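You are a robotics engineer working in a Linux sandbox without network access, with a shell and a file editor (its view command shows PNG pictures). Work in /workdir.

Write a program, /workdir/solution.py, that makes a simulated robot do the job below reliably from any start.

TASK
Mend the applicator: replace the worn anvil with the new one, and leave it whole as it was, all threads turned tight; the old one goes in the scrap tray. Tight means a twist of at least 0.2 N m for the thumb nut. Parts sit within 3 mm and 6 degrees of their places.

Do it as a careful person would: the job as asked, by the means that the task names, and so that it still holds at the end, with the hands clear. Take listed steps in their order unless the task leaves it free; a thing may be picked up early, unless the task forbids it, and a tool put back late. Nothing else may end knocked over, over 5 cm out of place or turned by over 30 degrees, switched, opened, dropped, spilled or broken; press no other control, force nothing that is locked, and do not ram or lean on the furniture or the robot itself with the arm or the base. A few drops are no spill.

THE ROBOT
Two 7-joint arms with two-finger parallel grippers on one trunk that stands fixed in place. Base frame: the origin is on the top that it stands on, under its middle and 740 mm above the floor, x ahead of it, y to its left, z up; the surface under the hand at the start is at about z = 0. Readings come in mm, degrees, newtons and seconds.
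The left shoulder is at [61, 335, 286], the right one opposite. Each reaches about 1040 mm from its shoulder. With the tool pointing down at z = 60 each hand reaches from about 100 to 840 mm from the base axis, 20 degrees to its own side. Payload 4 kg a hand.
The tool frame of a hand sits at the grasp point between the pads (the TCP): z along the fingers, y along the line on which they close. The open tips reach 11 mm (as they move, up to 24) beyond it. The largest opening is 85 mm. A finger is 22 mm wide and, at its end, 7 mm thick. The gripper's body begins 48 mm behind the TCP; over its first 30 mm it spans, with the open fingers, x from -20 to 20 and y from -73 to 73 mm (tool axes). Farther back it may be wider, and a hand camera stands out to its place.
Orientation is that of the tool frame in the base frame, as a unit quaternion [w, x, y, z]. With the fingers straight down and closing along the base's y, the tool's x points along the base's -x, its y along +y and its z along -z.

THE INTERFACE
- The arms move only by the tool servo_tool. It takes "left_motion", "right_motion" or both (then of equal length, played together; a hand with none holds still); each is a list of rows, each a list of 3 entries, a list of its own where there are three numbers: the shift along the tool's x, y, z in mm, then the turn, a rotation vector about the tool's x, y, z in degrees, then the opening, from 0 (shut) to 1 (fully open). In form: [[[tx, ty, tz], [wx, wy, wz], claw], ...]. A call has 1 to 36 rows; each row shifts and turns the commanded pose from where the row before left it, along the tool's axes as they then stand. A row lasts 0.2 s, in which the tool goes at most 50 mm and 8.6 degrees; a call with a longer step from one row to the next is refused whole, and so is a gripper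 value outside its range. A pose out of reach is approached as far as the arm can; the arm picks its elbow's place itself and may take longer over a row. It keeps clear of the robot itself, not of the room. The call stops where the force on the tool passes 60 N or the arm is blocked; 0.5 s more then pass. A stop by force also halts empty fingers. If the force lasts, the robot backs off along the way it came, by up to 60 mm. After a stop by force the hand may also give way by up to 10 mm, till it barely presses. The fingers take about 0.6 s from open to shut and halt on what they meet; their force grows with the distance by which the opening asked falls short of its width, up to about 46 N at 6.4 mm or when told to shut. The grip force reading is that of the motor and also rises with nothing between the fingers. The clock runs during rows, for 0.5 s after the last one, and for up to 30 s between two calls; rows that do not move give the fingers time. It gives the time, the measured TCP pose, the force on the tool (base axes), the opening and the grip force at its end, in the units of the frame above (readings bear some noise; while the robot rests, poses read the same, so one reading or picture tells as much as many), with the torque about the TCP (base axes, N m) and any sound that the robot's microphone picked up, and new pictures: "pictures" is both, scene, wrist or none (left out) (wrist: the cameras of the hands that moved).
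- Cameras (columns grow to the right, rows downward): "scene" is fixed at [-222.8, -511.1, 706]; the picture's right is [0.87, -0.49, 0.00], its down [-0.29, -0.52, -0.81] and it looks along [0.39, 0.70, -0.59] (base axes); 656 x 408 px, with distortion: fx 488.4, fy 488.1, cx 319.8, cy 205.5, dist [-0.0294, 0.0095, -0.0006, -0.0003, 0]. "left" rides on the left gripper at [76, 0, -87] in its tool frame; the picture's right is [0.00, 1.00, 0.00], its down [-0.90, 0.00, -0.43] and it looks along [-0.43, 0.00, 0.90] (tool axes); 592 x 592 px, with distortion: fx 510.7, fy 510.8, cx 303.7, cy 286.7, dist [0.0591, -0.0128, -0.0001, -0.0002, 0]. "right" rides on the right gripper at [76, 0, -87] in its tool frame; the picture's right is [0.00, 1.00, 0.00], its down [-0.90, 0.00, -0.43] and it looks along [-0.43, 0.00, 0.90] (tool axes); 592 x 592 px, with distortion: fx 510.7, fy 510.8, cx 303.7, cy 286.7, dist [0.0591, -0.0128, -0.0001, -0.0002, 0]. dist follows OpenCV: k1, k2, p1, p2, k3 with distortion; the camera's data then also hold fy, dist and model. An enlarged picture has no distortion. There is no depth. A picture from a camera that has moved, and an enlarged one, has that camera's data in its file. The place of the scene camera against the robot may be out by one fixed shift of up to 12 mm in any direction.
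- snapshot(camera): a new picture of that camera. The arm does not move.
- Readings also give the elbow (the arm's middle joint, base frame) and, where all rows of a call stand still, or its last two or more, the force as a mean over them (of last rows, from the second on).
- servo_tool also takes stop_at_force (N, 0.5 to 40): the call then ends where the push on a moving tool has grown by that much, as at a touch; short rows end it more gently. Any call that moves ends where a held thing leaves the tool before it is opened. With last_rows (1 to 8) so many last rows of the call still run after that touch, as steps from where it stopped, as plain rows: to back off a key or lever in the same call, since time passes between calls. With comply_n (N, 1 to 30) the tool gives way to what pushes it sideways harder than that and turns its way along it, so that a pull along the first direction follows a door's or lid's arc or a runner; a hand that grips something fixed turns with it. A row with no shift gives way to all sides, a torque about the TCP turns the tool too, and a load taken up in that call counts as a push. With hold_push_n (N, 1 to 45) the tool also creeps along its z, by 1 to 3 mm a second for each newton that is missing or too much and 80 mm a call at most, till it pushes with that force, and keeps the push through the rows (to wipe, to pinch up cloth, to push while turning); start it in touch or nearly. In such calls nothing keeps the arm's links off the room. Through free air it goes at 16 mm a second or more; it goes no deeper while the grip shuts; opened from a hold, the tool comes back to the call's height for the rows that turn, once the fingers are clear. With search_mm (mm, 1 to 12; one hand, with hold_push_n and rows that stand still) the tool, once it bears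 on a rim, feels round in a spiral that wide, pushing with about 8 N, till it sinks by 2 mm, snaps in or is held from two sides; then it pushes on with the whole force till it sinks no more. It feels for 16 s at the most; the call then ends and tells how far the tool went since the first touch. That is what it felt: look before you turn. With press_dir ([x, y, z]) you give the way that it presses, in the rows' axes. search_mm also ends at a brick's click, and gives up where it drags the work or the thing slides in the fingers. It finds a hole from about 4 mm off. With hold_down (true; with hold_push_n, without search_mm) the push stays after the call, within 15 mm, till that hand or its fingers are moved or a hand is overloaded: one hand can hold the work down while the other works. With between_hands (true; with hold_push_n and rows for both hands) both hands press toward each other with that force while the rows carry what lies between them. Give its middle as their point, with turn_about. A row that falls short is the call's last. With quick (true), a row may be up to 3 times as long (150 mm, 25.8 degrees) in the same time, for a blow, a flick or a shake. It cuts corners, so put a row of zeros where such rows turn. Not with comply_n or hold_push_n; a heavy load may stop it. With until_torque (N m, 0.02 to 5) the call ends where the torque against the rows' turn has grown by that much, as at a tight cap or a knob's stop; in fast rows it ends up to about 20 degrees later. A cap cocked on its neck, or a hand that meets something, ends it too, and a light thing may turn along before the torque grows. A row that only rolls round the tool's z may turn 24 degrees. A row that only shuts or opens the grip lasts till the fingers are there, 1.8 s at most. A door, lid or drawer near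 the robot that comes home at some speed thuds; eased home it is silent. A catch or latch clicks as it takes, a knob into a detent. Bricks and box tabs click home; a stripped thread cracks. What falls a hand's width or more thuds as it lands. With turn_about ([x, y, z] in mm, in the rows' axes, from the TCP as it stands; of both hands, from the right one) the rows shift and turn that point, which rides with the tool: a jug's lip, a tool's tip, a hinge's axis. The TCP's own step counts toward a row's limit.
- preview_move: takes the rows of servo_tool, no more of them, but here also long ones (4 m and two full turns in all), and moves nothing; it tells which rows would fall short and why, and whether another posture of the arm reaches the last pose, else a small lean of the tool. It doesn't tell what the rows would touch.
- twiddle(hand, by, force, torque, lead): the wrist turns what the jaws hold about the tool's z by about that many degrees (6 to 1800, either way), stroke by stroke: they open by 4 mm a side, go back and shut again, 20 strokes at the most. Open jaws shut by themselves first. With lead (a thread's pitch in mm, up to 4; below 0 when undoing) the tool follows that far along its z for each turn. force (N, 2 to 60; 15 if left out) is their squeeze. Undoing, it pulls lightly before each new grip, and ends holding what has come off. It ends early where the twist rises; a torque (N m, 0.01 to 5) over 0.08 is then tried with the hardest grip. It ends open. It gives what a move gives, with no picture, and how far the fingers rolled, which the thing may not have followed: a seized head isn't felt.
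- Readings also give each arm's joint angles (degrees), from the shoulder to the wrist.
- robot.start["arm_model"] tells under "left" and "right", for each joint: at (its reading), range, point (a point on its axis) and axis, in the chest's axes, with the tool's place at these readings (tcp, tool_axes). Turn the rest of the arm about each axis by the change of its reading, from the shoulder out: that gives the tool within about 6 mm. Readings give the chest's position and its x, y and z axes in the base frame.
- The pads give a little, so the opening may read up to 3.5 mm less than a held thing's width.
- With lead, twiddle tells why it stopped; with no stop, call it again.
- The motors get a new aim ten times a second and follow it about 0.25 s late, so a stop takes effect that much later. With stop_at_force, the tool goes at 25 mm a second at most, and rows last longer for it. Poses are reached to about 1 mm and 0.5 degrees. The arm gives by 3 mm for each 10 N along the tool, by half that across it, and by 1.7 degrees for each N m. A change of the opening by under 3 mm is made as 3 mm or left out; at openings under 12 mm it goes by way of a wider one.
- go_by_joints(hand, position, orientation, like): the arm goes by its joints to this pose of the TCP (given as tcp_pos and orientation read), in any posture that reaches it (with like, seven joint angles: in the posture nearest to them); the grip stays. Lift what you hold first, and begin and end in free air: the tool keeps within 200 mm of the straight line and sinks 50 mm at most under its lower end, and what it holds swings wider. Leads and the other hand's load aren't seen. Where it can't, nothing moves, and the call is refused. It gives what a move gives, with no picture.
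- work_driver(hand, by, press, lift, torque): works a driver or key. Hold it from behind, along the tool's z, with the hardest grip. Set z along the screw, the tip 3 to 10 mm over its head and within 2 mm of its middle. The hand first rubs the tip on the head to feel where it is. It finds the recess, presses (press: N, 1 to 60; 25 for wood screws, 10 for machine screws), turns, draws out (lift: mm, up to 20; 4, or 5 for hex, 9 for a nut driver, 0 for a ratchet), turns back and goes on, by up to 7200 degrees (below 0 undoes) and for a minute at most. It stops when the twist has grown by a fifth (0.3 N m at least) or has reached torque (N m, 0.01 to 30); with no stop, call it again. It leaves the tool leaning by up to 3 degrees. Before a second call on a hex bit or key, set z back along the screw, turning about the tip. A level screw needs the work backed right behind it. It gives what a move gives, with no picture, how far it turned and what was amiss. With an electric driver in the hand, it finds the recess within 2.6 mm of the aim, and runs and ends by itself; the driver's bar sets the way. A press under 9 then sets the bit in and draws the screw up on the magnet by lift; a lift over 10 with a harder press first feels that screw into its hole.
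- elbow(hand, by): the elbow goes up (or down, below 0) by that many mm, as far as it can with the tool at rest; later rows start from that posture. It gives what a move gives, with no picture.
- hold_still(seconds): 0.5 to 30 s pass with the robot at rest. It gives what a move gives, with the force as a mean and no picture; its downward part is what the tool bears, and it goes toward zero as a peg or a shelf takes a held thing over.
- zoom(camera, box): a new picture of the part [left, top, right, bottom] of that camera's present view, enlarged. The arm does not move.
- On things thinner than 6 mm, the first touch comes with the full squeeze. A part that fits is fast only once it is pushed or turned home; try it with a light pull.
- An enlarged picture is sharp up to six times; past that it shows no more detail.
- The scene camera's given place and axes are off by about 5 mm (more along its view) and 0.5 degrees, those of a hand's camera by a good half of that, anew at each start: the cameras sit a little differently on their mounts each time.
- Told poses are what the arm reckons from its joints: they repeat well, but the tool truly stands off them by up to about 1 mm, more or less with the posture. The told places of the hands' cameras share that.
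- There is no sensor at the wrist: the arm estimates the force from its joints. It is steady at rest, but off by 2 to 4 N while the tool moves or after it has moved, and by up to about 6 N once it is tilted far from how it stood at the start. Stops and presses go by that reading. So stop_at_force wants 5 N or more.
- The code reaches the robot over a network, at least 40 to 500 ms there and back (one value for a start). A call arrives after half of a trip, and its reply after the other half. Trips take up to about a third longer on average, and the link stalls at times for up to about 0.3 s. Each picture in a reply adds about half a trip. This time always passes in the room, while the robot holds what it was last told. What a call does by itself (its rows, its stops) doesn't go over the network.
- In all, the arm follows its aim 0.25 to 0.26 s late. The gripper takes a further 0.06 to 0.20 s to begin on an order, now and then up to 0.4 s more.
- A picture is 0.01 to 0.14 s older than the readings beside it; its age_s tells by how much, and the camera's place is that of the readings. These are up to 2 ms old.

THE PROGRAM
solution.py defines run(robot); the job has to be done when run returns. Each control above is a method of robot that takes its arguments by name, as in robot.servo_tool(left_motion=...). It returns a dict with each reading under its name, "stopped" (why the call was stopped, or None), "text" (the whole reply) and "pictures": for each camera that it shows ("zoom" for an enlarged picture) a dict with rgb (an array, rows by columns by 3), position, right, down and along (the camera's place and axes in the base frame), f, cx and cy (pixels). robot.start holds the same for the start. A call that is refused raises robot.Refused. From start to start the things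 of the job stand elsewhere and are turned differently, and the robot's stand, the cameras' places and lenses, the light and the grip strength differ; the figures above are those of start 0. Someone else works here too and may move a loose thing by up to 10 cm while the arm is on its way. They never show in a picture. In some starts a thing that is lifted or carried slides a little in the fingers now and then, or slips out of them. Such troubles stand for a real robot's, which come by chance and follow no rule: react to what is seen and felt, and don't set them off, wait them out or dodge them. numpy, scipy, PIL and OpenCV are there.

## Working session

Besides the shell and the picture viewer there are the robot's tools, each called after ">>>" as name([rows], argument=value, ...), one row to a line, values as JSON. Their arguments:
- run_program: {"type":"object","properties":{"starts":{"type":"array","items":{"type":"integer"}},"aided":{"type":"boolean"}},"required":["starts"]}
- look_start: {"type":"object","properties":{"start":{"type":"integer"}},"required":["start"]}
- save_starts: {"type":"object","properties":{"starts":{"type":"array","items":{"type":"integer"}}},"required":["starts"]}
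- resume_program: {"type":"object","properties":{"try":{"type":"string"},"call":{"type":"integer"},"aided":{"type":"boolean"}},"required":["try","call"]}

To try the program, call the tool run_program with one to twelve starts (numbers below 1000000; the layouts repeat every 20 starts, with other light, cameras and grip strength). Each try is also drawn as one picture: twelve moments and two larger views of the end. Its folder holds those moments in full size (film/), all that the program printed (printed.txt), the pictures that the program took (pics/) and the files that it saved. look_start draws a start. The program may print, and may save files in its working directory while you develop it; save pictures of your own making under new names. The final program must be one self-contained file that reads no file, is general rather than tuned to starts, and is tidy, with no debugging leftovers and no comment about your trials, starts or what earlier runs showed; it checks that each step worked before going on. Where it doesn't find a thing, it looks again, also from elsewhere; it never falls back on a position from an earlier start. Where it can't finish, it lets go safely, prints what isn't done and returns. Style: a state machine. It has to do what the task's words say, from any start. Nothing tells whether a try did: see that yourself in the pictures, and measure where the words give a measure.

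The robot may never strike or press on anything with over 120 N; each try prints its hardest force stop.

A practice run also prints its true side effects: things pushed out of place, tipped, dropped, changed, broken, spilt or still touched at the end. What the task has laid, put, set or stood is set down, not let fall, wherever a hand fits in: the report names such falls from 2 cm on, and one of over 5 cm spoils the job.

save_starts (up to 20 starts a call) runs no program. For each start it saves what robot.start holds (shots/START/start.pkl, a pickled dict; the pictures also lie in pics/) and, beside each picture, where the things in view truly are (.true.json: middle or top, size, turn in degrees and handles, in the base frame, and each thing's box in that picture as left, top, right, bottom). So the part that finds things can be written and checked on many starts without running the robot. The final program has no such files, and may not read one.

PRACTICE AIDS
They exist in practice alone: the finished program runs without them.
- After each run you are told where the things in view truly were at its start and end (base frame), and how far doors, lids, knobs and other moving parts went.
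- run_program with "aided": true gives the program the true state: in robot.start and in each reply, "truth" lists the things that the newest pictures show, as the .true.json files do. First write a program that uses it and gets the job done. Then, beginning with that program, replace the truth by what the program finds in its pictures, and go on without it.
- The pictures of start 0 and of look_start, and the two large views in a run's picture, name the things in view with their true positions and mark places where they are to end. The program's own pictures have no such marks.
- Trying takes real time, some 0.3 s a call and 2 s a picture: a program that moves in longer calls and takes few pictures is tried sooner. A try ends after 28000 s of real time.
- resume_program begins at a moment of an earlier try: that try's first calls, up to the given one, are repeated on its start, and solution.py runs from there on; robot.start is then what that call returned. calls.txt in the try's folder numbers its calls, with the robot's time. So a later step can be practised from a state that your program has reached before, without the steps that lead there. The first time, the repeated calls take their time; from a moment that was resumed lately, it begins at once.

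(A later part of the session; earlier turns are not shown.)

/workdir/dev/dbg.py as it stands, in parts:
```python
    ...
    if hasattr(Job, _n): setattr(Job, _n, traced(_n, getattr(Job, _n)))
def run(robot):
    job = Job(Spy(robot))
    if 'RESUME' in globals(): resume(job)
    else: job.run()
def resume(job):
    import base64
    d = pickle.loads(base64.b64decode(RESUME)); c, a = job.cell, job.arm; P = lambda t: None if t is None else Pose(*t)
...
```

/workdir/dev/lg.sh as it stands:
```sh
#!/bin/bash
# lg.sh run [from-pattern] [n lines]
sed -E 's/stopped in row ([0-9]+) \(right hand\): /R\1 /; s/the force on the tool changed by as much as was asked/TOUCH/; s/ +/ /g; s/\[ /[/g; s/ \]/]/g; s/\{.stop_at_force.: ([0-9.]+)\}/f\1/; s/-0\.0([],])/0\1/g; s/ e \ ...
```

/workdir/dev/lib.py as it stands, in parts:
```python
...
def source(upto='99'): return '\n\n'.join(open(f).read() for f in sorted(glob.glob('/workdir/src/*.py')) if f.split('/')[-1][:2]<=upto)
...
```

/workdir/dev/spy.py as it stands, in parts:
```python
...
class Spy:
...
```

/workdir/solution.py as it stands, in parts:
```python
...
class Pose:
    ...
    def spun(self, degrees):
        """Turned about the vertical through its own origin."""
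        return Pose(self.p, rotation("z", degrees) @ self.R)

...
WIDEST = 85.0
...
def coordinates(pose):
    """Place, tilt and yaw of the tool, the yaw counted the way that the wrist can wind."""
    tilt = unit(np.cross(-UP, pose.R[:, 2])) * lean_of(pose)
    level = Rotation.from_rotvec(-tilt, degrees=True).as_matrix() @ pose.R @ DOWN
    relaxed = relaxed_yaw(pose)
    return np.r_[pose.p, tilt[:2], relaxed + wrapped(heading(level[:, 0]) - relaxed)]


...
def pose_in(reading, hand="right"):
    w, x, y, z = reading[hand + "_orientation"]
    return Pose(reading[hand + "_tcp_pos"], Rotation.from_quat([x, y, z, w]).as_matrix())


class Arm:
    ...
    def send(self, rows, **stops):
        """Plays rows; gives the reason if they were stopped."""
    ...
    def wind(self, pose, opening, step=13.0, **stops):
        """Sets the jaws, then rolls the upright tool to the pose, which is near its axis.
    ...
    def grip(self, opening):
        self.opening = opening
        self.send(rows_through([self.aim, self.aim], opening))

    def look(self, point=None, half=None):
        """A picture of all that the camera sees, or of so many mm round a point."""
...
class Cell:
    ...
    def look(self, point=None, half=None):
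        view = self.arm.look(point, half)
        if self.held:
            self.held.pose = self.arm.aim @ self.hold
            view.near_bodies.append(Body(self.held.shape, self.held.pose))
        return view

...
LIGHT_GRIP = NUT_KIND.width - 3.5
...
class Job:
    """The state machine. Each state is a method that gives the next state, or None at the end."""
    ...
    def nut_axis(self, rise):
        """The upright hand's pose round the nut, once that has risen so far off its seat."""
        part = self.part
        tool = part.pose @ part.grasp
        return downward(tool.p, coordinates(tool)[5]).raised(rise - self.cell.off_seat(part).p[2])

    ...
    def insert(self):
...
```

```bash
cd /workdir/dev && export OMP_NUM_THREADS=1 && python rp.py 016_start43 259r 259 265r 265 016_start46 256r 256 016_start45 $(grep -A12 -m1 "== approach new" ../runs/016_start45/log.txt | grep -m1 zoom | sed -E 's/ *#([0-9]+).*/\1r \1/'); W=170 ./lg.sh 016_start45 "== survey" 90 | grep -v "servo\|elbow" | tail -48
```

```text
 #42 zoom [0, 0, 591, 591]
 #45 zoom [0, 0, 591, 591]
 fit TRAY sup 0.48 moved [-2.34, -3.15, 2.52] [3.49, 3.43, 0.12] -> [170.7 -119.3 3.7] yaw 0.22 tilt [3.4 -3.5]
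 agree 0.95
 fit TRAY sup 0.49 moved [-6.08, -3.19, 1.44] [3.65, -1.29, 10.68] -> [168.5 -119.3 2.6] yaw -179.35 tilt [-0.9 -3.7]
 agree 0.95
 fit TRAY sup 0.29 moved [-1.21, -2.38, 3.22] [-4.54, 0.22, -21.55] -> [172.7 -121.3 4.4] yaw 8.37 tilt [1.1 4.4]
 fit TRAY sup 0.23 moved [1.54, -3.31, 0.08] [-14.1, -21.03, -6.68] -> [182.6 -125.9 3.1] yaw 100.35 tilt [-19.5 14.8]
 fit TRAY sup 0.19 moved [-2.67, -0.69, -0.64] [-3.07, 1.69, -0.3] -> [171. -119.2 0.5] yaw 69.72 tilt [1.7 3.1]
 fit TRAY sup 0.18 moved [-1.99, 0.76, 0.27] [-7.65, 2.64, 13.6] -> [171.7 -119.4 1.5] yaw 153.76 tilt [1.7 7.9]
 #48 zoom [0, 0, 591, 591]
 #52 zoom [162, 149, 443, 429]
 fit NEW_ANVIL sup 0.32 moved [3.96, -1.14, -0.61] [-1.62, -8.96, 5.1] -> [-18.2 243.7 83.7] yaw 20.41 tilt [-9. 1.2]
 agree 0.33
 fit NEW_ANVIL sup 0.18 moved [-2.86, 3.99, -4.38] [-2.19, -0.76, 2.79] -> [-45.6 245.2 126.7] yaw -159.89 tilt [39.1 10.8]
 fit NEW_ANVIL sup 0.15 moved [0.6, -5.27, 0.04] [0.56, -0.07, 8.63] -> [-41.4 233.8 131.1] yaw 62.68 tilt [37.1 16.6]
 fit NEW_ANVIL sup 0.11 moved [-1.8, 4.5, -1.81] [-11.64, 0.15, 0.5] -> [-44.5 248.9 129.8] yaw 165.45 tilt [39. 2.4]
 fit NEW_ANVIL sup 0.10 moved [-1.49, 3.45, -1.06] [5.28, 5.95, -2.24] -> [-19.2 249.7 95.1] yaw -46.72 tilt [-34.6 -2.6]
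 fit NEW_ANVIL sup 0.10 moved [2.38, 0.21, -0.36] [-9.7, 4.41, -3.84] -> [-11.3 249.2 85.] yaw -109.74 tilt [-31.4 -9.8]
 fit NEW_ANVIL sup 0.35 moved [1.43, 2.35, -1.18] [5.39, -4.67, -21.87] -> [-16.8 251.9 72.7] yaw 22.99 tilt [-5.6 -4.4]
 agree 0.41
 fit NEW_ANVIL sup 0.08 moved [0.4, 1.06, -1.11] [1.05, -1.14, 4.64] -> [-42.3 241. 132.2] yaw 87.84 tilt [38.9 14.4]
 fit NEW_ANVIL sup 0.12 moved [0.95, -1.75, 0.12] [-18.23, -4.66, 6.25] -> [-16.9 249. 84.7] yaw -69.38 tilt [-20.2 -21.4]
 fit NEW_ANVIL sup 0.07 moved [-0.12, 3.45, 1.57] [-13.61, 8.8, 2.17] -> [-40.2 248.2 137.9] yaw 136.03 tilt [32.1 1.3]
== choose None -> None (call 54, real 164)
== plan new anvil -> bench (call 54, real 164)
 TRUE [12.0, 255.0, 22.0] 21.0 0 mine [-18.9 250.2 94.]
== approach new anvil -> bench (call 56, real 165)
 TRUE [12.0, 255.0, 22.0] 21.0 0 mine [-18.9 250.2 94.]
 #59 zoom [189, 183, 413, 407]
 fit NEW_ANVIL sup 0.12 moved [-6.96, -0.17, -0.12] [0.01, 0.0, 3.21] -> [-23.8 251.8 72.6] yaw 26.20 tilt [-5.3 -4.7]
!! SETBACK approach the new anvil is not where it was
== recover new anvil -> bench (call 59, real 170)
 TRUE [12.0, 255.0, 22.0] 21.0 0 mine [-18.9 250.2 94.]
== search new anvil -> bench (call 62, real 178)
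 TRUE [12.0, 255.0, 22.0] 21.0 0 mine [-18.9 250.2 94.]
 #65 zoom [0, 0, 591, 591]
 #68 zoom [162, 149, 443, 429]
 fit NEW_ANVIL sup 0.11 moved [-0.75, 1.44, -0.85] [-12.73, 5.65, 0.49] -> [-36.7 247.9 121.8] yaw -155.92 tilt [34.8 1.2]
 fit NEW_ANVIL sup 0.29 moved [3.5, -2.05, -0.8] [-2.36, -10.69, 4.7] -> [-23.2 241.5 96.6] yaw 20.17 tilt [-10.7 1.9]
 fit NEW_ANVIL sup 0.13 moved [0.02, 3.01, 0.8] [-6.78, 3.01, -5.18] -> [-37. 249.1 120.] yaw 50.25 tilt [37.5 2.]
 fit NEW_ANVIL sup 0.17 moved [-1.01, -3.18, -2.66] [7.66, 1.47, -5.27] -> [-38.6 239.1 115.3] yaw 146.25 tilt [39.1 12.3]
 fit NEW_ANVIL sup 0.10 moved [1.8, -2.21, 1.11] [-7.23, -2.95, -2.92] -> [-22.4 247.3 108.5] yaw -91.36 tilt [-31.1 -20.7]
 fit NEW_ANVIL sup 0.20 moved [1.05, 3.81, -2.22] [8.12, -7.24, -7.62] -> [-29.3 251. 100.3] yaw 37.23 tilt [-7.7 -7.6]
 fit NEW_ANVIL sup 0.09 moved [-0.61, 3.99, -0.99] [8.08, 4.75, -4.52] -> [-23.1 249.5 105.9] yaw -50.41 tilt [-35.6 -3.2]
 fit NEW_ANVIL sup 0.11 moved [0.55, 0.78, 0.57] [1.34, -0.17, -2.15] -> [-37.2 243.9 121.2] yaw 124.72 tilt [39.6 9.9]
 fit NEW_ANVIL sup 0.09 moved [-0.18, -0.01, -0.08] [-3.91, 1.53, 3.91] -> [-37.1 243. 121.3] yaw 86.32 tilt [37.3 10.3]
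 fit NEW_ANVIL sup 0.19 moved [1.92, 2.05, 2.13] [1.15, 10.03, 2.5] -> [-27.8 249.4 117.5] yaw 103.10 tilt [31.9 -8.]
```

View /workdir/pics/m.png

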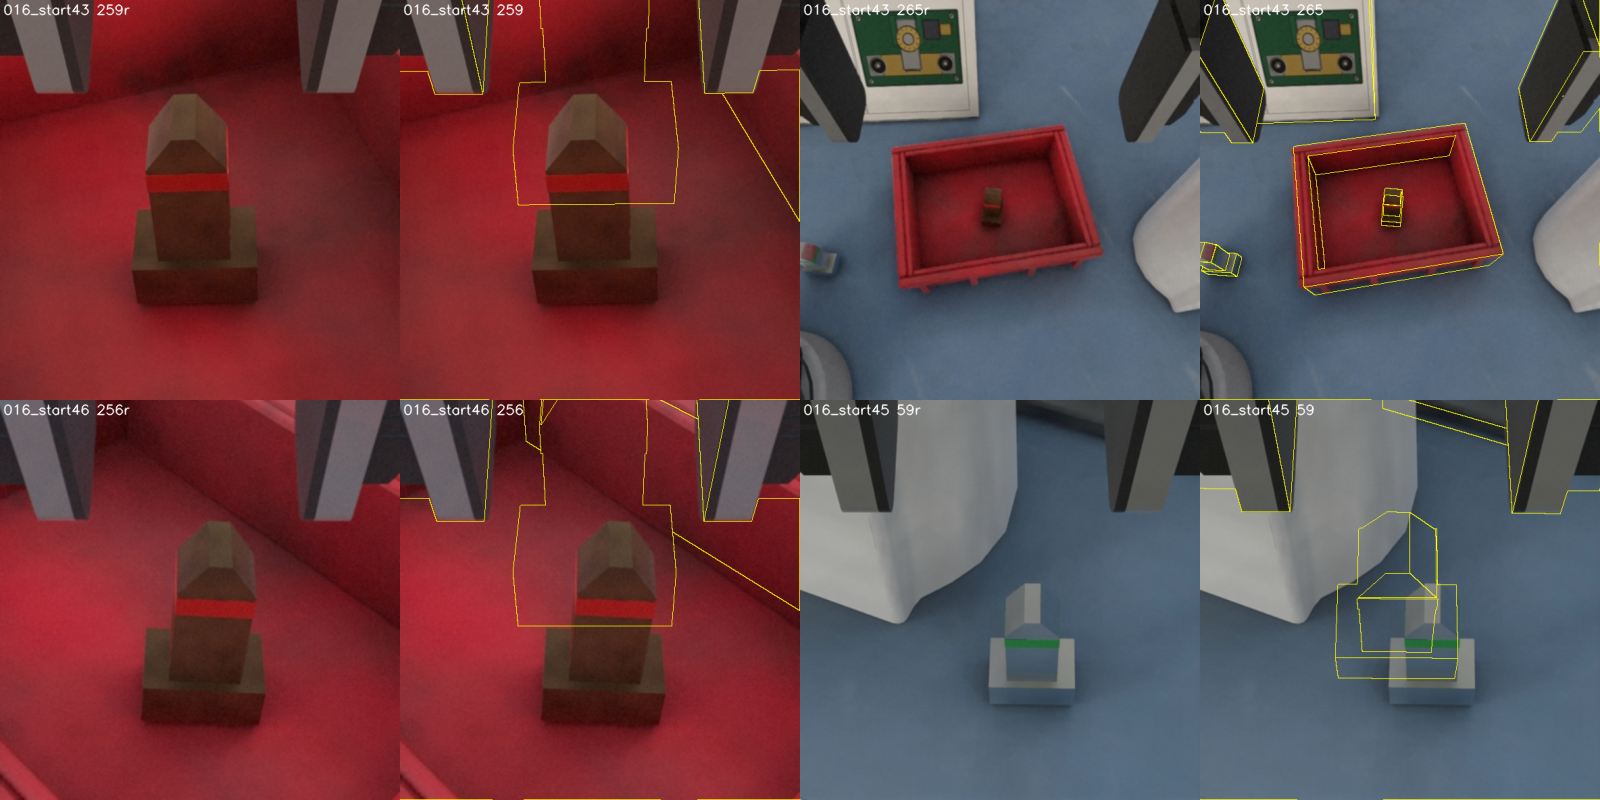

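```bash
cd /workdir && grep -B8 "SETBACK search stopped" runs/016_start45/log.txt | grep -v "fit\|agree" | sed -E 's/ +/ /g' | cut -c1-230; echo; grep -B4 -A1 -m2 "TEXT right hand out" runs/016_start43/log.txt | sed -E 's/ +/ /g' | cut -c1-200; grep -h TEXT runs/016_*/log.txt | sed -E 's/[0-9.]+/N/g' | sort | uniq -c | sort -rn | head
```

```text
 #159 t178 servo13 [ 177. -404.5 185. -0.9 0.5 -277.1] F [ 2.3 2.1 -1.6] Tz 0.24 w 85.0 0.1 j [ 11 -19 30 144 13 53 -88] e [ -68 -362 686] 
 #160 zoom [162, 149, 443, 429]
 #162 t182 servo15 [ 231.7 -369.2 186.9 0.9 -0.2 -192.9] F [-0.8 -1.8 -0.6] Tz -0.01 w 85.0 0.1 j [ 44 -15 47 140 13 51 -19] e [ -12 -409 693] 
 #163 zoom [162, 149, 443, 429]
 #165 t186 servo14 [ 214.1 -335.4 185.7 0. -0.1 -143.3] F [ 1. -2.2 -1.8] Tz -0.13 w 85.0 0.1 j [ 55 -20 42 143 16 53 12] e [ -12 -447 684] stopped in row 10 (right hand): the arm was blocked (upper arm on something outside); the 
 TEXT the right upper arm leant on something, up to 55 N | hardest press of base, trunk or arm so far: 52 N | stops so far: 1
!! SETBACK search stopped in row 10 (right hand): the arm was blocked (upper arm on something outside); the commanded pose is now the measured one
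--
 #372 t467 servo21 [ 188.1 229. 340.2 -0.2 0. -110.1] F [ 1.5 -1.3 -1.1] Tz 0.06 w 85.0 0.0 j [ 71 40 -16 45 10 97 -12] e [153 -80 611] 
 TEXT hardest press of base, trunk or arm so far: 52 N | stops so far: 1
 #373 zoom [0, 0, 591, 591]
 #375 t472 servo10 [ 250. -20.5 338.7 0.3 0.2 -149.9] F [-0.7 -2.1 -1.6] Tz -0.18 w 85.0 0.1 j [ 51 8 -8 93 1 80 -29] e [ 98 -291 703] 
 TEXT hardest press of base, trunk or arm so far: 52 N | stops so far: 1
 #376 zoom [0, 0, 591, 591]
 #378 t477 servo16 [ 106.6 -194.6 291. -0.4 0. -71.6] F [ 0.4 -2.2 -1.3] Tz -0.12 w 85.0 0.0 j [ 57 -23 -8 126 -3 77 45] e [ -25 -469 674] stopped in row 13 (right hand): the arm was blocked (upper arm on something outside); the c
 TEXT the right upper arm leant on something, up to 42 N | hardest press of base, trunk or arm so far: 52 N | stops so far: 2
!! SETBACK search stopped in row 13 (right hand): the arm was blocked (upper arm on something outside); the commanded pose is now the measured one

 TRUE [118.0, 150.0, 50.0] 0.0 0 mine [117.5 150. 50.5]
 #241 t489 servo36 [ 96. 151.1 155.7 -0.2 -22.3 -0.5] F [-0.5 -0.8 2.9] Tz 0.11 w 30.3 0.1 j [ 76 41 -38 92 48 71 48] e [131 -69 608] 
 #242 t490 servo2 [ 96. 151.3 115.3 -0.2 -22.1 -0.2] F [-1.2 -1.4 1.4] Tz 0.16 w 30.3 0.1 j [ 77 44 -36 94 51 67 44] e [130 -49 592] 
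 #243 t492 elbow0 {'by': 300} [ 96.1 151.2 115.7 -0. -22. -0.2] F [-0.7 0.3 3.6] Tz -0.17 w 30.3 0.0 j [98 38 -2 95 29 54 62] e [ 30 -73 618] 
 TEXT right hand out of reach, approached as far as the arm can: row 1
 #244 zoom [89, 71, 523, 505]
--
 #276 t538 servo15 [ 200.8 170.8 340. -0.1 -0.2 -175. ] F [-1.1 -3. 1.8] Tz -0.21 w 85.2 0.0 j [100 35 54 63 -27 94 -50] e [ 23 -88 628] 
 #277 zoom [0, 0, 591, 591]
 #279 t541 servo9 [ 131. 89.2 339.6 0.4 0.1 -215.2] F [-0.8 -1.8 2.1] Tz -0.09 w 85.2 0.1 j [125 24 70 84 -23 87 -92] e [ -36 -178 666] 
 #280 t544 elbow0 {'by': 300} [ 131.1 90.3 340. 0.3 0. -215.2] F [-0.9 -0.2 2.1] Tz -0.16 w 85.2 0.1 j [ 91 16 15 82 -4 82 -111] e [ 64 -216 691] 
 TEXT right hand out of reach, approached as far as the arm can: row 1
 #281 zoom [0, 0, 591, 591]
    329      TEXT stops so far: N
    219      TEXT hardest press of base, trunk or arm so far: N N | stops so far: N
     16      TEXT right hand out of reach, approached as far as the arm can: row N
      8      TEXT right hand out of reach, approached as far as the arm can: row N | hardest press of base, trunk or arm so far: N N | stops so far: N
      5      TEXT right hand out of reach, approached as far as the arm can: row N | stops so far: N
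      2      TEXT the right upper arm leant on something, up to N N | hardest press of base, trunk or arm so far: N N | stops so far: N
```

```bash
cd /workdir && W=200 dev/lg.sh 016_start55 "== screw_on" 75 | sed "s/ j \[[^]]*\]//; s/'until_torque': //" | grep -v "w 3[23]\.[0-9] 0\.[0-9]" | head -42; echo 47; W=200 dev/lg.sh 016_start47 "== screw_on" 75 | sed "s/ j \[[^]]*\]//; s/'until_torque': //" | grep -v "w 3[23]\.[0-9] 0\.[0-9]" | sed -n 9,40p
```

```text
== screw_on far nut -> seat (call 351, real 1849)
 TRUE [168.0, 203.0, 76.0] 19.0 0 mine [168.4 204.5 77.9]
 #355 t639 servo17 {0.3} [167.6 203.7 99.7 0. 0.1 -221.9] F [-2.4 0.8 2.] Tz -0.04 w 25.5 16.9 
 #357 t650 servo17 {0.3} [167.7 203.5 98.7 0.2 0.2 -221.7] F [-2.2 -1.6 0.3] Tz -0.06 w 25.5 16.8 
 #359 t659 servo17 {0.3} [167.8 203.7 97.8 0. 0.1 -221.9] F [-2.2 -0.7 0.5] Tz 0.01 w 25.8 16.7 
 #361 t668 servo17 {0.3} [167.8 203.6 97.2 0.1 -0. -221.9] F [-1. -1.7 0.8] Tz -0.04 w 25.5 16.8 
 #363 t677 servo17 {0.3} [167.7 203.9 96.7 0. 0.1 -221.6] F [-2.5 -0.4 1.2] Tz -0.16 w 25.8 16.8 
 #365 t684 servo17 {0.3} [168. 203.1 96.5 0.1 0.1 -65.6] F [-0.1 -1.1 1.3] Tz -0.23 w 25.5 16.3 R6 the torque grew by the amount asked; the commanded pose is 
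 #367 t691 servo17 {0.3} [167.8 203.6 96.1 -0.1 0.1 -221.8] F [-0.6 -1.6 0.8] Tz -0.17 w 25.8 16.6 
 #369 t700 servo17 {0.3} [168.2 203.5 95.4 -0.2 0.2 -221.8] F [-2.1 -1.6 0.7] Tz -0.10 w 25.5 17.1 
 #371 t709 servo17 {0.3} [168.2 203.6 94.5 -0.1 0.3 -221.6] F [-2. -1.7 0.3] Tz -0.08 w 25.8 17.0 
 #373 t718 servo17 {0.3} [168.2 203.3 93.7 -0.1 -0.1 -221.9] F [-1.2 -1.6 1.2] Tz -0.05 w 25.5 17.1 
 #375 t727 servo17 {0.3} [167.9 203.7 93.1 -0.4 -0.1 -221.8] F [-1.3 -0.8 0.3] Tz -0.03 w 25.8 17.1 
 #377 t736 servo17 {0.3} [168. 203.7 92.4 -0.4 0. -221.8] F [-1.5 -2.5 1.3] Tz -0.08 w 25.5 16.6 
 #379 t746 servo17 {0.3} [168. 203.7 92.3 -0.3 0.1 -221.8] F [0.6 -2.4 0.9] Tz -0.01 w 25.8 18.4 
 #381 t753 servo17 {0.3} [167.9 204.5 91.7 -0. 0.3 -74.] F [-1.5 1.3 1.] Tz -0.08 w 25.5 16.2 R6 the torque grew by the amount asked; the commanded pose is no
== tighten far nut -> seat (call 381, real 2283)
 TRUE [168.0, 203.0, 76.0] 19.0 0 mine [168.4 204.5 77.9]
 #385 t757 servo1 [168.7 203.4 91.7 -0.3 -0.2 -29.5] F [-0.4 -0.9 2.1] Tz 0.07 w 25.5 43.7 
 #386 t766 servo36 {0.44999999999999996} [168.4 204.2 91.4 -0.2 0.2 -128.9] F [0.2 0.3 -0.2] Tz 0.26 w 25.5 43.9 
 #389 t771 servo1 [168.5 203.4 92.3 -0.1 -0.1 -29.4] F [-1.3 -2. 0.8] Tz -0.10 w 25.8 43.4 
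 #390 t773 servo36 {0.44999999999999996} [169.1 203.1 92.5 -0.5 0.2 -33.] F [-0.2 -0.2 0.5] Tz -0.73 w 25.8 43.9 R5 the torque grew by the amount asked; the c
== release far nut -> seat (call 391, real 2356)
 TRUE [168.0, 203.0, 76.0] 19.0 0 mine [168.4 204.5 77.9]
 #394 zoom [120, 108, 487, 474]
 fit ? sup 0.49 moved [0.16, -0.43, -0.02] [0.02, -0.12, -0.03] -> [190.5 150.2 0.6] yaw 0.04 tilt [-0.1 -0.]
 fit NUT sup 0.67 moved [-0.41, 0.01, 0.64] [-0.03, 0.04, -0.01] -> [168.2 204.4 59.2] yaw 0.24 tilt [-0.1 -0.]
 agree 0.99
 fit NUT sup 0.70 moved [-0.87, 0.2, 1.43] [-0.25, 0.86, -0.03] -> [167.6 204.6 60.] yaw 0.21 tilt [0.8 0.2]
== choose far nut -> seat (call 394, real 2363)
 TRUE [168.0, 204.0, 68.0] -8.0 0 mine [168.2 204.4 69.9]
== plan near nut -> seat (call 394, real 2363)
 TRUE [345.0, -241.0, 11.0] 24.0 0 mine [345.3 -239.8 11.7]
== approach near nut -> seat (call 396, real 2365)
 TRUE [345.0, -241.0, 11.0] 24.0 0 mine [345.3 -239.8 11.7]
 #399 zoom [216, 211, 385, 380]
 fit NUT sup 0.76 moved [0.22, 0.11, 0.52] [0, 0.0, 0.03] -> [345.6 -239.7 1.5] yaw 0.75 tilt [0. 0.]
 agree 0.98
== take near nut -> seat (call 399, real 2374)
 TRUE [345.0, -241.0, 11.0] 24.0 0 mine [345.6 -239.7 12.2]
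== lift near nut -> seat (call 401, real 2380)
 TRUE [345.0, -241.0, 11.0] 24.0 0 mine [345.6 -239.7 12.2]
47
 #480 t772 servo7 {0.3} [69.5 203.5 98.5 -0.1 0.1 -210.2] F [0.1 -3.9 1.1] Tz 0.12 w 26.0 21.1 
 #482 t777 servo7 {0.3} [69.5 203.5 97.6 -0. 0.4 -209.8] F [0.3 -2.4 0.9] Tz 0.06 w 25.7 21.4 
 #484 t782 servo7 {0.3} [70.1 203.3 97.7 -0.2 0.2 -210.] F [-0.1 -2.8 0.] Tz 0.18 w 26.0 22.3 
 #486 t787 servo7 {0.3} [69.8 203.3 97.6 -0.1 0.1 -210.4] F [-0.1 -2.4 1.7] Tz 0.20 w 26.0 22.1 
 #488 t792 servo7 {0.3} [69.6 203.4 97.5 0.1 0.4 -210.3] F [0. -2.6 1.] Tz 0.19 w 25.7 22.1 
 #490 t797 servo7 {0.3} [69.8 203.3 97.3 0.1 0.2 -210.2] F [-0.8 -3.1 -1.5] Tz 0.24 w 25.7 21.9 
 #492 t802 servo7 {0.3} [70.2 203.1 97.1 0. -0. -210.] F [2.1 -3.8 0.8] Tz 0.18 w 26.0 21.3 
 #494 t807 servo7 {0.3} [70.2 203.1 96.6 0.2 0.2 -209.9] F [1.6 -4.8 1.6] Tz 0.23 w 25.7 21.1 
 #496 t812 servo7 {0.3} [70.1 203.1 96.4 -0. 0.4 -209.9] F [1.2 -4.4 2.1] Tz 0.10 w 25.7 21.7 
 #498 t816 servo7 {0.3} [69.8 203.4 96.6 -0.1 0.1 -210.1] F [0. -3.4 0.5] Tz 0.19 w 26.0 21.9 
 #500 t821 servo7 {0.3} [69.7 203.5 96.1 0. 0.1 -210.1] F [0.4 -2.4 0.5] Tz 0.13 w 25.7 21.7 
 #502 t826 servo7 {0.3} [70. 203.2 95.8 0.2 0.2 -210.] F [0.7 -0.5 1.3] Tz 0.13 w 25.7 22.1 
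 #504 t830 servo7 {0.3} [69.7 203.5 95.6 -0.1 0. -210.1] F [-0.5 -1.8 2.3] Tz 0.19 w 26.0 21.8 
 #506 t835 servo7 {0.3} [69.6 203.3 96. 0. 0.1 -210.3] F [-0.9 -1. 1.2] Tz 0.02 w 26.0 21.9 
 #508 t840 servo7 {0.3} [69.9 203.3 94.9 0. -0. -210.] F [0.4 -0.7 0.6] Tz 0.12 w 25.7 21.5 
 #510 t845 servo7 {0.3} [69.6 203.4 94.9 0.3 0.2 -209.9] F [-0.3 -2.4 0.5] Tz 0.04 w 26.0 17.2 
 #512 t850 servo7 {0.3} [69.6 203.7 94.2 0.2 0.2 -210.1] F [0.6 -2.7 -0.4] Tz 0.10 w 26.0 21.3 
 #514 t855 servo7 {0.3} [69.7 203.5 94.3 -0.1 0.1 -209.9] F [0.7 -2. 1.2] Tz 0.16 w 25.7 21.8 
 #516 t860 servo7 {0.3} [69.7 203.5 94.6 0.1 0.2 -210.4] F [-0.6 -1.9 -0.1] Tz 0.22 w 26.0 17.7 
 #518 t864 servo7 {0.3} [69.8 203.1 94.3 0.3 0.2 -210.1] F [-0.4 -1.4 0.2] Tz 0.06 w 26.0 22.1 
 #520 t869 servo7 {0.3} [69.8 203.3 94.7 0.1 0.2 -210.] F [0.6 -2.3 1.] Tz 0.16 w 25.7 21.7 
 #522 t874 servo7 {0.3} [69.9 203.4 94.1 0.1 0.1 -210.1] F [0.7 -2.3 1.1] Tz 0.15 w 25.7 17.8 
 #524 t878 servo7 {0.3} [70.2 203.3 93.8 0.2 0.3 -209.8] F [0.8 -0.9 1.6] Tz 0.09 w 26.0 21.4 
 #526 t883 servo7 {0.3} [70. 203.5 93.7 -0.1 0.1 -210.3] F [0.3 -1.8 0.9] Tz 0.16 w 25.7 21.3 
 #528 t887 servo7 {0.3} [69.7 203.4 93.3 0.1 -0. -210.] F [0.7 -2.6 0.3] Tz 0.20 w 25.7 17.4 
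 #530 t892 servo7 {0.3} [70. 203.2 93.8 -0.1 0.3 -209.7] F [-0.6 -2.1 1.2] Tz 0.09 w 26.0 22.3 
 #532 t897 servo7 {0.3} [69.8 203.2 93.4 0.1 0.1 -210.3] F [-0.3 -1.6 1.3] Tz 0.15 w 25.7 20.4 
 #534 t902 servo7 {0.3} [69.5 203.5 93.1 0.1 0.2 -210.3] F [0.9 -1.6 0.1] Tz 0.17 w 25.7 17.9 
 #536 t906 servo7 {0.3} [69.9 203.3 92.6 0.2 0.2 -209.9] F [0.3 -2. 0.8] Tz 0.12 w 26.0 21.8 
 #538 t911 servo7 {0.3} [69.2 203.7 92.4 -0.2 0.3 -209.7] F [0.1 -2.1 1.2] Tz 0.25 w 25.7 21.3 
```

```bash
cd /workdir && f(){ sed "s/ j \[[^]]*\]//; s/'until_torque': //; s/0.44999999999999996/.45/; s/; the comm.*//"; }; W=200 dev/lg.sh 016_start55 "== tighten far" 11 | f; W=200 dev/lg.sh 016_start55 "== screw_on near" 60 | f| grep -v "w 3[23]\.[0-9] 0\.[0-9]" | head -16 | tail -5;  W=200 dev/lg.sh 016_start55 "== tighten near" 14 | f; echo 47;  W=200 dev/lg.sh 016_start47 "== tighten" 60 | f | grep -v "zoom\|servo1 \|servo7\|servo8" | head -24; grep -B12 -m1 "== tighten" runs/016_start47/log.txt | sed -E 's/ +/ /g' | grep until | cut -c1-140; grep -A6 -m1 "== screw_on" runs/016_start47/log.txt | cut -c1-250
```

```text
== tighten far nut -> seat (call 381, real 2283)
 TRUE [168.0, 203.0, 76.0] 19.0 0 mine [168.4 204.5 77.9]
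 #384 t756 servo6 [169. 203.9 91.9 -0.1 -0.3 -29.5] F [0.3 1.3 0.2] Tz 0.00 w 32.6 0.1 
 #385 t757 servo1 [168.7 203.4 91.7 -0.3 -0.2 -29.5] F [-0.4 -0.9 2.1] Tz 0.07 w 25.5 43.7 
 #386 t766 servo36 {.45} [168.4 204.2 91.4 -0.2 0.2 -128.9] F [0.2 0.3 -0.2] Tz 0.26 w 25.5 43.9 
 #387 t767 servo1 [168.4 204.1 91.4 -0.2 0.2 -129.4] F [0.3 0.5 -0.2] Tz -0.12 w 33.3 0.1 
 #388 t770 servo10 [168.9 203.9 91.6 -0. -0.1 -29.4] F [0.2 0.6 0.6] Tz -0.15 w 33.3 0.1 
 #389 t771 servo1 [168.5 203.4 92.3 -0.1 -0.1 -29.4] F [-1.3 -2. 0.8] Tz -0.10 w 25.8 43.4 
 #390 t773 servo36 {.45} [169.1 203.1 92.5 -0.5 0.2 -33.] F [-0.2 -0.2 0.5] Tz -0.73 w 25.8 43.9 R5 the torque grew by the amount asked; the c
 #391 t774 servo1 [169.1 203.1 92.4 -0.6 0.2 -32.3] F [0.6 0.6 0.7] Tz -0.25 w 33.3 0.0 
== release far nut -> seat (call 391, real 2356)
 #446 t909 servo17 {0.3} [167.7 95.9 93.4 -0.4 -0.1 -221.9] F [-2.7 -1.1 0.8] Tz -0.21 w 25.8 17.0 
 #448 t918 servo17 {0.3} [168. 95.7 92.6 -0. 0.3 -222.1] F [-2.2 -2. 1.9] Tz -0.18 w 25.5 17.0 
 #450 t927 servo17 {0.3} [169.4 95.9 92.3 -0.3 0.1 -178.4] F [-0.9 -0.3 1.] Tz -0.24 w 25.5 20.8 R15 the torque grew by the amount asked
== tighten near nut -> seat (call 450, real 2756)
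 TRUE [168.0, 96.0, 76.0] 22.0 0 mine [168.4 96.7 78.1]
== tighten near nut -> seat (call 450, real 2756)
 TRUE [168.0, 96.0, 76.0] 22.0 0 mine [168.4 96.7 78.1]
 #453 t931 servo14 [169.5 96.2 92.2 0.3 -0.1 -29.5] F [0.7 0.5 1.4] Tz -0.01 w 32.6 0.1 
 #454 t933 servo1 [168.1 95.6 92.5 0.1 0.1 -29.7] F [-0.2 -1.6 3.3] Tz -0.10 w 25.8 43.8 
 #455 t937 servo36 {.45} [167.8 96. 92.1 -0.3 0. -60.7] F [-0.2 -0.6 1.5] Tz -0.03 w 25.5 43.5 R14 the torque grew by the amount asked; the c
 #456 t938 servo1 [167.8 96. 92. -0.2 -0.1 -59.9] F [0.6 0.7 0.1] Tz -0.10 w 33.3 0.0 
 #457 t940 servo5 [168.5 96.4 92.3 0.2 -0.2 -29.1] F [0.7 -0.1 1.6] Tz -0.09 w 33.3 0.1 
 #458 t942 servo1 [167.8 95.8 92.4 -0. -0.1 -29.2] F [-0.4 -3.7 4.5] Tz 0.02 w 25.5 43.6 
 #459 t943 servo36 {.45} [168.2 95.6 92.3 -0.1 -0.1 -33.] F [-0.8 -1.1 2.4] Tz -0.31 w 25.5 43.8 R5 the torque grew by the amount asked; the 
 #460 t945 servo1 [168.2 95.5 92.2 -0.1 -0.2 -32.8] F [0.5 0.2 0.9] Tz -0.18 w 33.3 0.0 
 #461 t946 servo3 [168.2 96.4 92.5 -0.1 -0.2 -29.8] F [0.5 -0.1 1.1] Tz -0.14 w 33.3 0.0 
 #462 t947 servo1 [168. 95.7 92.8 -0.1 -0.1 -29.7] F [-1.1 -2.6 1.3] Tz -0.10 w 25.5 43.7 
 #463 t949 servo36 {.45} [168.3 95.5 92.7 -0.4 -0.1 -32.6] F [-0.5 -0.7 0.7] Tz -0.45 w 25.5 43.7 R5 the torque grew by the amount asked; the
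 #464 t951 servo1 [168.3 95.4 92.6 -0.4 -0.1 -31.9] F [0.8 -0.2 0.5] Tz -0.24 w 33.3 0.0 
47
== tighten far nut -> seat (call 540, real 2860)
 TRUE [69.0, 204.0, 76.0] 56.0 0 mine [69.1 204.8 77.4]
 #542 t917 servo4 [70.1 204.6 91.9 -0. 0.1 -149.6] F [-0.7 1.1 0.] Tz 0.22 w 32.9 0.1 
 #544 t920 servo22 {.45} [70.5 204.5 92.2 -0.2 -0. -157.9] F [0.1 0.6 1.] Tz -0.05 w 25.7 45.8 R6 the torque grew by the amount asked
 #546 t922 servo3 [68.3 205.4 92.4 -0.2 -0.1 -149.9] F [0.4 1.1 0.5] Tz 0.11 w 33.2 0.1 
 #548 t925 servo22 {.45} [70. 204.8 92.4 -0.2 -0.2 -158.3] F [-0.4 0.1 1.4] Tz -0.03 w 25.7 45.8 R6 the torque grew by the amount asked; the co
 #550 t928 servo3 [68.8 204.9 92.6 -0.2 0.2 -149.4] F [-0.6 1. 1.7] Tz 0.20 w 33.2 0.2 
 #552 t932 servo22 {.45} [69.2 204.2 92.3 -0.2 0.1 -164.] F [-0.9 -0.8 1.7] Tz -0.07 w 25.7 46.1 R8 the torque grew by the amount asked; the co
 #554 t934 servo4 [68.9 205.1 92.4 -0.3 0.1 -149.7] F [0.5 0.7 2.] Tz 0.14 w 33.2 0.0 
 #556 t938 servo22 {.45} [69.6 204.3 92.4 -0.1 -0. -162.5] F [0.2 -0.5 -0.2] Tz 0.05 w 25.7 46.1 R7 the torque grew by the amount asked; the co
 #558 t940 servo3 [68.7 204.8 92.5 -0.2 -0.1 -149.7] F [-1. 0.6 0.9] Tz 0.10 w 33.2 0.0 
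 #560 t945 servo22 {.45} [70.4 204.5 92.2 -0.2 -0.3 -166.4] F [-0.8 -0.5 0.6] Tz 0.01 w 26.0 45.8 R8 the torque grew by the amount asked; the co
 #562 t947 servo4 [69.2 205.2 92.1 0.1 0.1 -149.6] F [0.1 1. -0.3] Tz 0.13 w 33.2 0.0 
 #564 t952 servo22 {.45} [69.2 204.1 92. 0. -0. -169.1] F [-0.7 0.3 -1.4] Tz 0.08 w 26.0 46.2 R10 the torque grew by the amount asked
 #566 t954 servo4 [69.5 204.9 91.8 -0.2 -0.1 -149.6] F [-0.8 0.8 0.] Tz 0.11 w 33.2 0.1 
 #568 t958 servo22 {.45} [69.3 204.2 91.8 -0.1 -0.4 -165.9] F [-1. 0.3 0.2] Tz -0.19 w 25.7 45.6 R9 the torque grew by the amount asked; the com
 #570 t961 servo4 [69.6 204.5 91.7 0.1 0. -149.7] F [-1. 1.9 -0.4] Tz 0.19 w 33.2 0.1 
 #572 t966 servo22 {.45} [69.5 204.3 91.8 -0.4 0.1 -166.7] F [-0.8 -0.3 0.7] Tz 0.11 w 25.7 45.9 R9 the torque grew by the amount asked; the com
!! SETBACK tighten the far nut does not get tight
== recover far nut -> seat (call 573, real 3031)
 TRUE [69.0, 204.0, 76.0] 56.0 0 mine [69.1 204.8 77.4]
 #575 t970 servo10 f15 [69.8 204.6 137. -0.2 0.1 -166.1] F [-0.6 0.3 -0.1] Tz 0.05 w 33.2 0.0 
== search far nut -> seat (call 576, real 3039)
 TRUE [69.0, 204.0, 76.0] 56.0 0 mine [69.1 204.8 77.4]
 #530 t892 servo7 {'until_torque': 0.3} [ 70. 203.2 93.8 -0.1 0.3 -209.7] F [-0.6 -2.1 1.2] Tz 0.09 w 26.0 22.3 j [ 95 43 11 85 -10 53 -111]
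 #532 t897 servo7 {'until_torque': 0.3} [ 69.8 203.2 93.4 0.1 0.1 -210.3] F [-0.3 -1.6 1.3] Tz 0.15 w 25.7 20.4 j [ 95 43 11 86 -10 52 -111]
 #534 t902 servo7 {'until_torque': 0.3} [ 69.5 203.5 93.1 0.1 0.2 -210.3] F [ 0.9 -1.6 0.1] Tz 0.17 w 25.7 17.9 j [ 95 43 11 86 -10 53 -111]
 #536 t906 servo7 {'until_torque': 0.3} [ 69.9 203.3 92.6 0.2 0.2 -209.9] F [ 0.3 -2. 0.8] Tz 0.12 w 26.0 21.8 j [ 95 43 11 86 -10 52 -111] 
 #538 t911 servo7 {'until_torque': 0.3} [ 69.2 203.7 92.4 -0.2 0.3 -209.7] F [ 0.1 -2.1 1.2] Tz 0.25 w 25.7 21.3 j [ 95 43 11 85 -10 53 -111
 #540 t915 servo7 {'until_torque': 0.3} [ 69.5 204. 92.5 0.1 0.1 -166.6] F [-0.5 0.4 -1.1] Tz -0.02 w 25.7 21.3 j [ 89 43 0 85 0 52 -75] e [
== screw_on far nut -> seat (call 465, real 2304)
   TRUE [69.0, 204.0, 76.0] 56.0 0 mine [ 69.1 204.8  77.4]
  #467 t742 servo3  [  69.4  204.6   99.7    0.2    0.3 -150.1] F [-1.6  0.1  0.8] Tz 0.21 w 33.2 0.0 j [ 88  42   0  85   0  53 -59] e [ 73 -48 598] 
  #468 t745 servo7 {'until_torque': 0.3} [  69.7  203.3   99.4    0.1    0.2 -210.3] F [-0.5 -1.3  2.3] Tz 0.27 w 26.0 20.8 j [  98   42   15   85  -13   54 -109] e [ 27 -47 595] 
  #469 t747 servo7  [  70.1  205.1   99.    -0.1    0.4 -150. ] F [-0.6  0.5  0.3] Tz 0.16 w 32.9 0.0 j [ 88  42  -1  84   0  53 -59] e [ 75 -47 597] 
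  #470 t749 servo7 {'until_torque': 0.3} [  69.8  203.4   98.8    0.3    0.3 -210.3] F [ 0.8 -1.4  0.2] Tz 0.09 w 25.7 17.5 j [  97   42   15   86  -13   54 -109] e [ 29 -47 596] 
  #471 t752 servo7  [  69.6  205.1   99.3   -0.1    0.1 -149.8] F [ 0.2  1.7 -0.1] Tz 0.14 w 32.9 0.1 j [ 88  42  -1  84   1  54 -59] e [ 75 -46 596] 
```

```bash
cd /workdir && grep -l twiddle runs/*/calls.txt | head; grep -h -A3 twiddle runs/00*/printed.txt runs/01[01]*/printed.txt 2>/dev/null | cut -c1-300 | head -30; grep -h twiddle runs/*/calls.txt | head; grep -n "^ *[0-9]* " runs/016_start55/calls.txt | sed -n '380,392p' | cut -c1-200; ls runs/016_start55 | grep -v pkl; W=250 dev/lg.sh 016_start55 "#463" 16 | sed "s/ j \[[^]]*\]//; s/'until_torque': //; s/0.44999999999999996/.45/"
```

```text
runs/004_start0/calls.txt
runs/005_start0/calls.txt
twiddle {'hand': 'right', 'by': -720, 'force': 30, 'lead': -1.0} [168.8 145.8  93.4] yaw -0.0 z [0.57 0.46] F [0.2, -0.1, 0.0] T [-0.1, 0.17, 0.16] w 38.8 0.0 j [ 56  43 -34  95  30  51  78] stop None t 116.8
   TEXT ['fingers rolled: -720.0', 'strokes: 6']
   TRUE {'name': 'thumb nut', 'centre': [168.0, 254.0, 68.0], 'size': [26.0, 26.0, 21.0], 'yaw': -90.0, 'tilt': 0, 'foot_top_z': [58.0, 79.0]}
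   TRUE {'name': 'thumb nut', 'centre': [168.0, 146.0, 71.0], 'size': [26.0, 26.0, 21.0], 'yaw': -90.0, 'tilt': 0, 'foot_top_z': [60.0, 81.0]}
--
twiddle {'hand': 'right', 'by': -1800, 'force': 30, 'lead': -1.25} [167.9 146.6  95.8] yaw 100.4 z [-0.35  0.29] F [0.3, -0.8, -0.1] T [0.09, 0.2, 0.01] w 38.8 0.0 j [ 43  55 -62  94  53  65 161] stop None t 189.4
   TEXT ['fingers rolled: -820.0', 'strokes: 6']
   TRUE {'name': 'thumb nut', 'centre': [168.0, 254.0, 68.0], 'size': [26.0, 26.0, 21.0], 'yaw': -90.0, 'tilt': 0, 'foot_top_z': [58.0, 79.0]}
   TRUE {'name': 'thumb nut', 'centre': [168.0, 146.0, 74.0], 'size': [26.0, 26.0, 21.0], 'yaw': 11.0, 'tilt': 0, 'foot_top_z': [63.0, 84.0]}
twiddle {'hand': 'right', 'by': -1800, 'force': 30, 'lead': -1.25} [168.5 146.8 103.1] yaw 100.6 z [-0.12 -0.5 ] F [0.0, -0.8, -1.2] T [0.12, -0.01, 0.19] w 26.0 46.4 j [ 43  55 -64  93  53  67 161] stop it has come off its thread and is still held t 257.5
   TEXT ['fingers rolled: -720.0', 'strokes: 5', 'stopped: it has come off its thread and is still held']
   TRUE {'name': 'thumb nut', 'centre': [168.0, 254.0, 68.0], 'size': [26.0, 26.0, 21.0], 'yaw': -90.0, 'tilt': 0, 'foot_top_z': [58.0, 79.0]}
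   TRUE {'name': 'thumb nut', 'centre': [169.0, 146.0, 81.0], 'size': [26.0, 26.0, 21.0], 'yaw': 11.0, 'tilt': 1, 'foot_top_z': [71.0, 92.0]}
40 116.8 s twiddle
40 116.8 s twiddle
41 189.4 s twiddle
44 257.5 s twiddle
380:380 750.0 s servo_tool
381:381 752.9 s servo_tool
382:382 753.2 s preview_move
383:383 753.4 s preview_move
384:384 755.5 s servo_tool
385:385 756.7 s servo_tool
386:386 765.5 s servo_tool
387:387 767.1 s servo_tool
388:388 769.8 s servo_tool
389:389 771.2 s servo_tool
390:390 772.8 s servo_tool
391:391 774.1 s servo_tool
392:392 775.1 s servo_tool
calls.txt
film
film.png
log.txt
pics
printed.txt
solution.py
 #463 t949 servo36 {.45} [168.3 95.5 92.7 -0.4 -0.1 -32.6] F [-0.5 -0.7 0.7] Tz -0.45 w 25.5 43.7 R5 the torque grew by the amount asked; the commanded pose is now the measured one
 #464 t951 servo1 [168.3 95.4 92.6 -0.4 -0.1 -31.9] F [0.8 -0.2 0.5] Tz -0.24 w 33.3 0.0 
 #465 t952 servo3 [168.2 96.3 92.8 0.3 -0.2 -29.5] F [1.1 -0.4 0.7] Tz -0.07 w 33.3 0.1 
 #466 t953 servo1 [167.8 95.7 92.7 0.1 -0. -29.4] F [-0.6 -3.3 1.1] Tz -0.05 w 25.5 43.9 
 #467 t955 servo36 {.45} [168.3 95.5 92.6 -0.2 0.1 -32.2] F [-0.3 -0.6 1.] Tz -0.47 w 25.5 43.9 R5 the torque grew by the amount asked; the commanded pose is now the measured one
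 #468 t956 servo1 [168.4 95.7 92.7 -0.1 0. -31.7] F [0.3 -0.2 1.] Tz -0.21 w 33.3 0.1 
 #469 t958 servo3 [167.8 97.1 92.9 -0.1 0. -29.4] F [0.2 -0.2 0.7] Tz -0.15 w 33.3 0.2 
 #470 t959 servo1 [167.6 95.8 93. -0.3 0.2 -29.4] F [-1.1 -3.6 3.4] Tz 0.04 w 25.5 44.2 
 #471 t960 servo36 {.45} [167.9 95.6 93. -0.1 -0.1 -31.8] F [-0.1 -0.2 1.9] Tz -0.26 w 25.5 43.7 R5 the torque grew by the amount asked; the commanded pose is now the measured one
 #472 t962 servo1 [168. 95.9 93.1 -0.1 -0.1 -31.3] F [0.3 0.4 1.5] Tz -0.14 w 33.3 0.1 
 #473 t963 servo3 [168.2 96.8 92.3 -0.1 -0.1 -29.5] F [0.5 -0.4 1.5] Tz 0.07 w 33.3 0.1 
 #474 t965 servo1 [167.6 96. 92.2 -0.3 0.1 -29.7] F [-0.3 -3. 3.8] Tz 0.06 w 25.5 44.2 
 #475 t966 servo36 {.45} [168.1 95.8 92.2 -0.5 0. -33.2] F [-0.4 -1.2 2.1] Tz -0.30 w 25.5 44.2 R5 the torque grew by the amount asked; the commanded pose is now the measured one
 #476 t968 servo1 [168.1 95.7 92.1 -0.5 0. -32.5] F [0.2 -0.2 1.8] Tz -0.15 w 33.3 0.0 
 #477 t969 servo3 [168.4 96.1 92.3 0.2 0.2 -29.3] F [0.4 0.1 1.2] Tz -0.16 w 33.3 0.1 
 #478 t971 servo1 [168.3 95.4 92.4 -0.1 0.1 -29.3] F [-1. -2.9 3.] Tz 0.08 w 25.5 44.1 
```

```bash
cd /workdir && cat > dev/x_torque.py <<'E'
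def experiment(job):
    arm, cell, part = job.arm, job.cell, job.part
    axis = job.nut_axis(0)
    def truth():
        cell.look(arm.aim.p, 30)
        t = min((t for t in job.robot.truth if t['name'] == 'thumb nut'), key=lambda t: np.linalg.norm(np.array(t['centre'][:2]) - axis.p[:2]))
        return (t['yaw'] + 270) % 360 - 180
    def steps(label, by, n, opening, every=2):
        out = []
        for k in range(n):
            arm.send([[[0, 0, 0], [0, 0, -by], opening / WIDEST]] + [[[0, 0, 0], [0, 0, 0], opening / WIDEST]] * 2)
            out.append(f"{coordinates(pose_in(arm.reading))[5]:.0f}:{arm.twist:+.2f}" + (f"[{truth():.0f}]" if k % every == every - 1 else ""))
        print(label, ' '.join(out))
    arm.wind(axis.spun(0), 33); print('open', arm.twist); arm.grip(0); print('grip', arm.twist, truth())
    steps('undo', 3, 12, 0, 3); steps('undo', 15, 4, 0)
    steps('light on', -12, 12, LIGHT_GRIP)
    arm.grip(33); print('open', arm.twist, truth()); arm.wind(axis.spun(100), 33); print('open', arm.twist); arm.grip(0); print('grip', arm.twist, truth())
    steps('hard on', -5, 20, 0)
    arm.grip(33); print('open', arm.twist, truth())
Job.unscrew = experiment
E
cat > dev/mkres.py <<'E'
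import sys,base64,glob; sys.path.insert(0,'/workdir/dev')
from lib import source
run,pat=sys.argv[1:3]; f=sorted(glob.glob(f'/workdir/runs/{run}/s{pat}*.pkl'))[0]; print(f)
open('/workdir/solution.py','w').write(source()+f'\nRESUME={base64.b64encode(open(f,"rb").read())!r}\n'+''.join('\n\n'+open(f'/workdir/dev/{n}.py').read() for n in ['spy','dbg']+sys.argv[3:]))
E
python dev/mkres.py 016_start55 0083_unscrew x_torque
```

```text
/workdir/runs/016_start55/s0083_unscrew.pkl
```

>>> resume_program(try="016_start55", call=83, aided=true)

```text
start 55: the program crashed; ended at 133 s after 0 calls; force stops 0; side effects: none; picture: runs/017_start55/film.png
truly, at the start (base frame, mm): new anvil middle [49.0, 161.0, 22.0], turned -81.0 degrees; anvil keeper middle [168.0, 150.0, 45.0], turned -90.0 degrees; terminal guide middle [168.0, 150.0, 54.0], turned -90.0 degrees; applicator ram middle [197.0, 150.0, 92.0], turned -90.0 degrees; thumb nut middle [168.0, 204.0, 68.0], turned -90.0 degrees; thumb nut middle [168.0, 96.0, 68.0], turned -90.0 degrees; worn anvil middle [168.0, 150.0, 50.0], turned -90.0 degrees; scrap tray top [170.0, -170.0, 6.0], turned -90.0 degrees; leaflet middle [427.0, 152.0, 133.0], turned -89.0 degrees; applicator frame middle [190.0, 150.0, 53.0], turned -90.0 degrees; scrap tray middle [170.0, -170.0, 20.0], turned -90.0 degrees
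truly, at the end (base frame, mm): new anvil middle [49.0, 161.0, 22.0], turned -81.0 degrees; anvil keeper middle [168.0, 150.0, 45.0], turned -90.0 degrees; terminal guide middle [168.0, 150.0, 54.0], turned -90.0 degrees; thumb nut middle [168.0, 204.0, 68.0], turned -90.0 degrees; thumb nut middle [168.0, 96.0, 68.0], turned -90.0 degrees; worn anvil middle [168.0, 150.0, 50.0], turned -90.0 degrees; scrap tray top [170.0, -170.0, 6.0], turned -90.0 degrees; applicator frame middle [190.0, 150.0, 53.0], turned -90.0 degrees; leaflet middle [427.0, 152.0, 133.0], turned -89.0 degrees; scrap tray middle [170.0, -170.0, 20.0], turned -90.0 degrees
Traceback (most recent call last):
  File "solution.py", line 1701, in run
    job = Job(Spy(robot))
  File "solution.py", line 1354, in __init__
    self.robot, self.arm = robot, Arm(robot)
                                  ~~~^^^^^^^
  File "solution.py", line 763, in __init__
    self.camera, self.lens = Camera(), robot.start["pictures"]["right"]
                                       ~~~~~~~~~~~~~~~~~~~~~~~^^^^^^^^^
KeyError: 'right'
```

```bash
cd /workdir && python - <<'E'
s=open('dev/dbg.py').read()
s=s.replace("""def run(robot):
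    job = Job(Spy(robot))""","""def run(robot):
    if 'RESUME' in globals():
        import base64
        d = pickle.loads(base64.b64decode(RESUME)); robot.start.setdefault('pictures', {})['right'] = {**d['lens'], 'rgb': np.zeros((592, 592, 3))}
        if 'right_tcp_pos' not in robot.start: robot.start.update({k: v for k, v in robot.hold_still(seconds=0.5).items() if k != 'pictures'})
    job = Job(Spy(robot))""")
open('dev/dbg.py','w').write(s)
E
python dev/mkres.py 016_start55 0083_unscrew x_torque
```

```text
/workdir/runs/016_start55/s0083_unscrew.pkl
```

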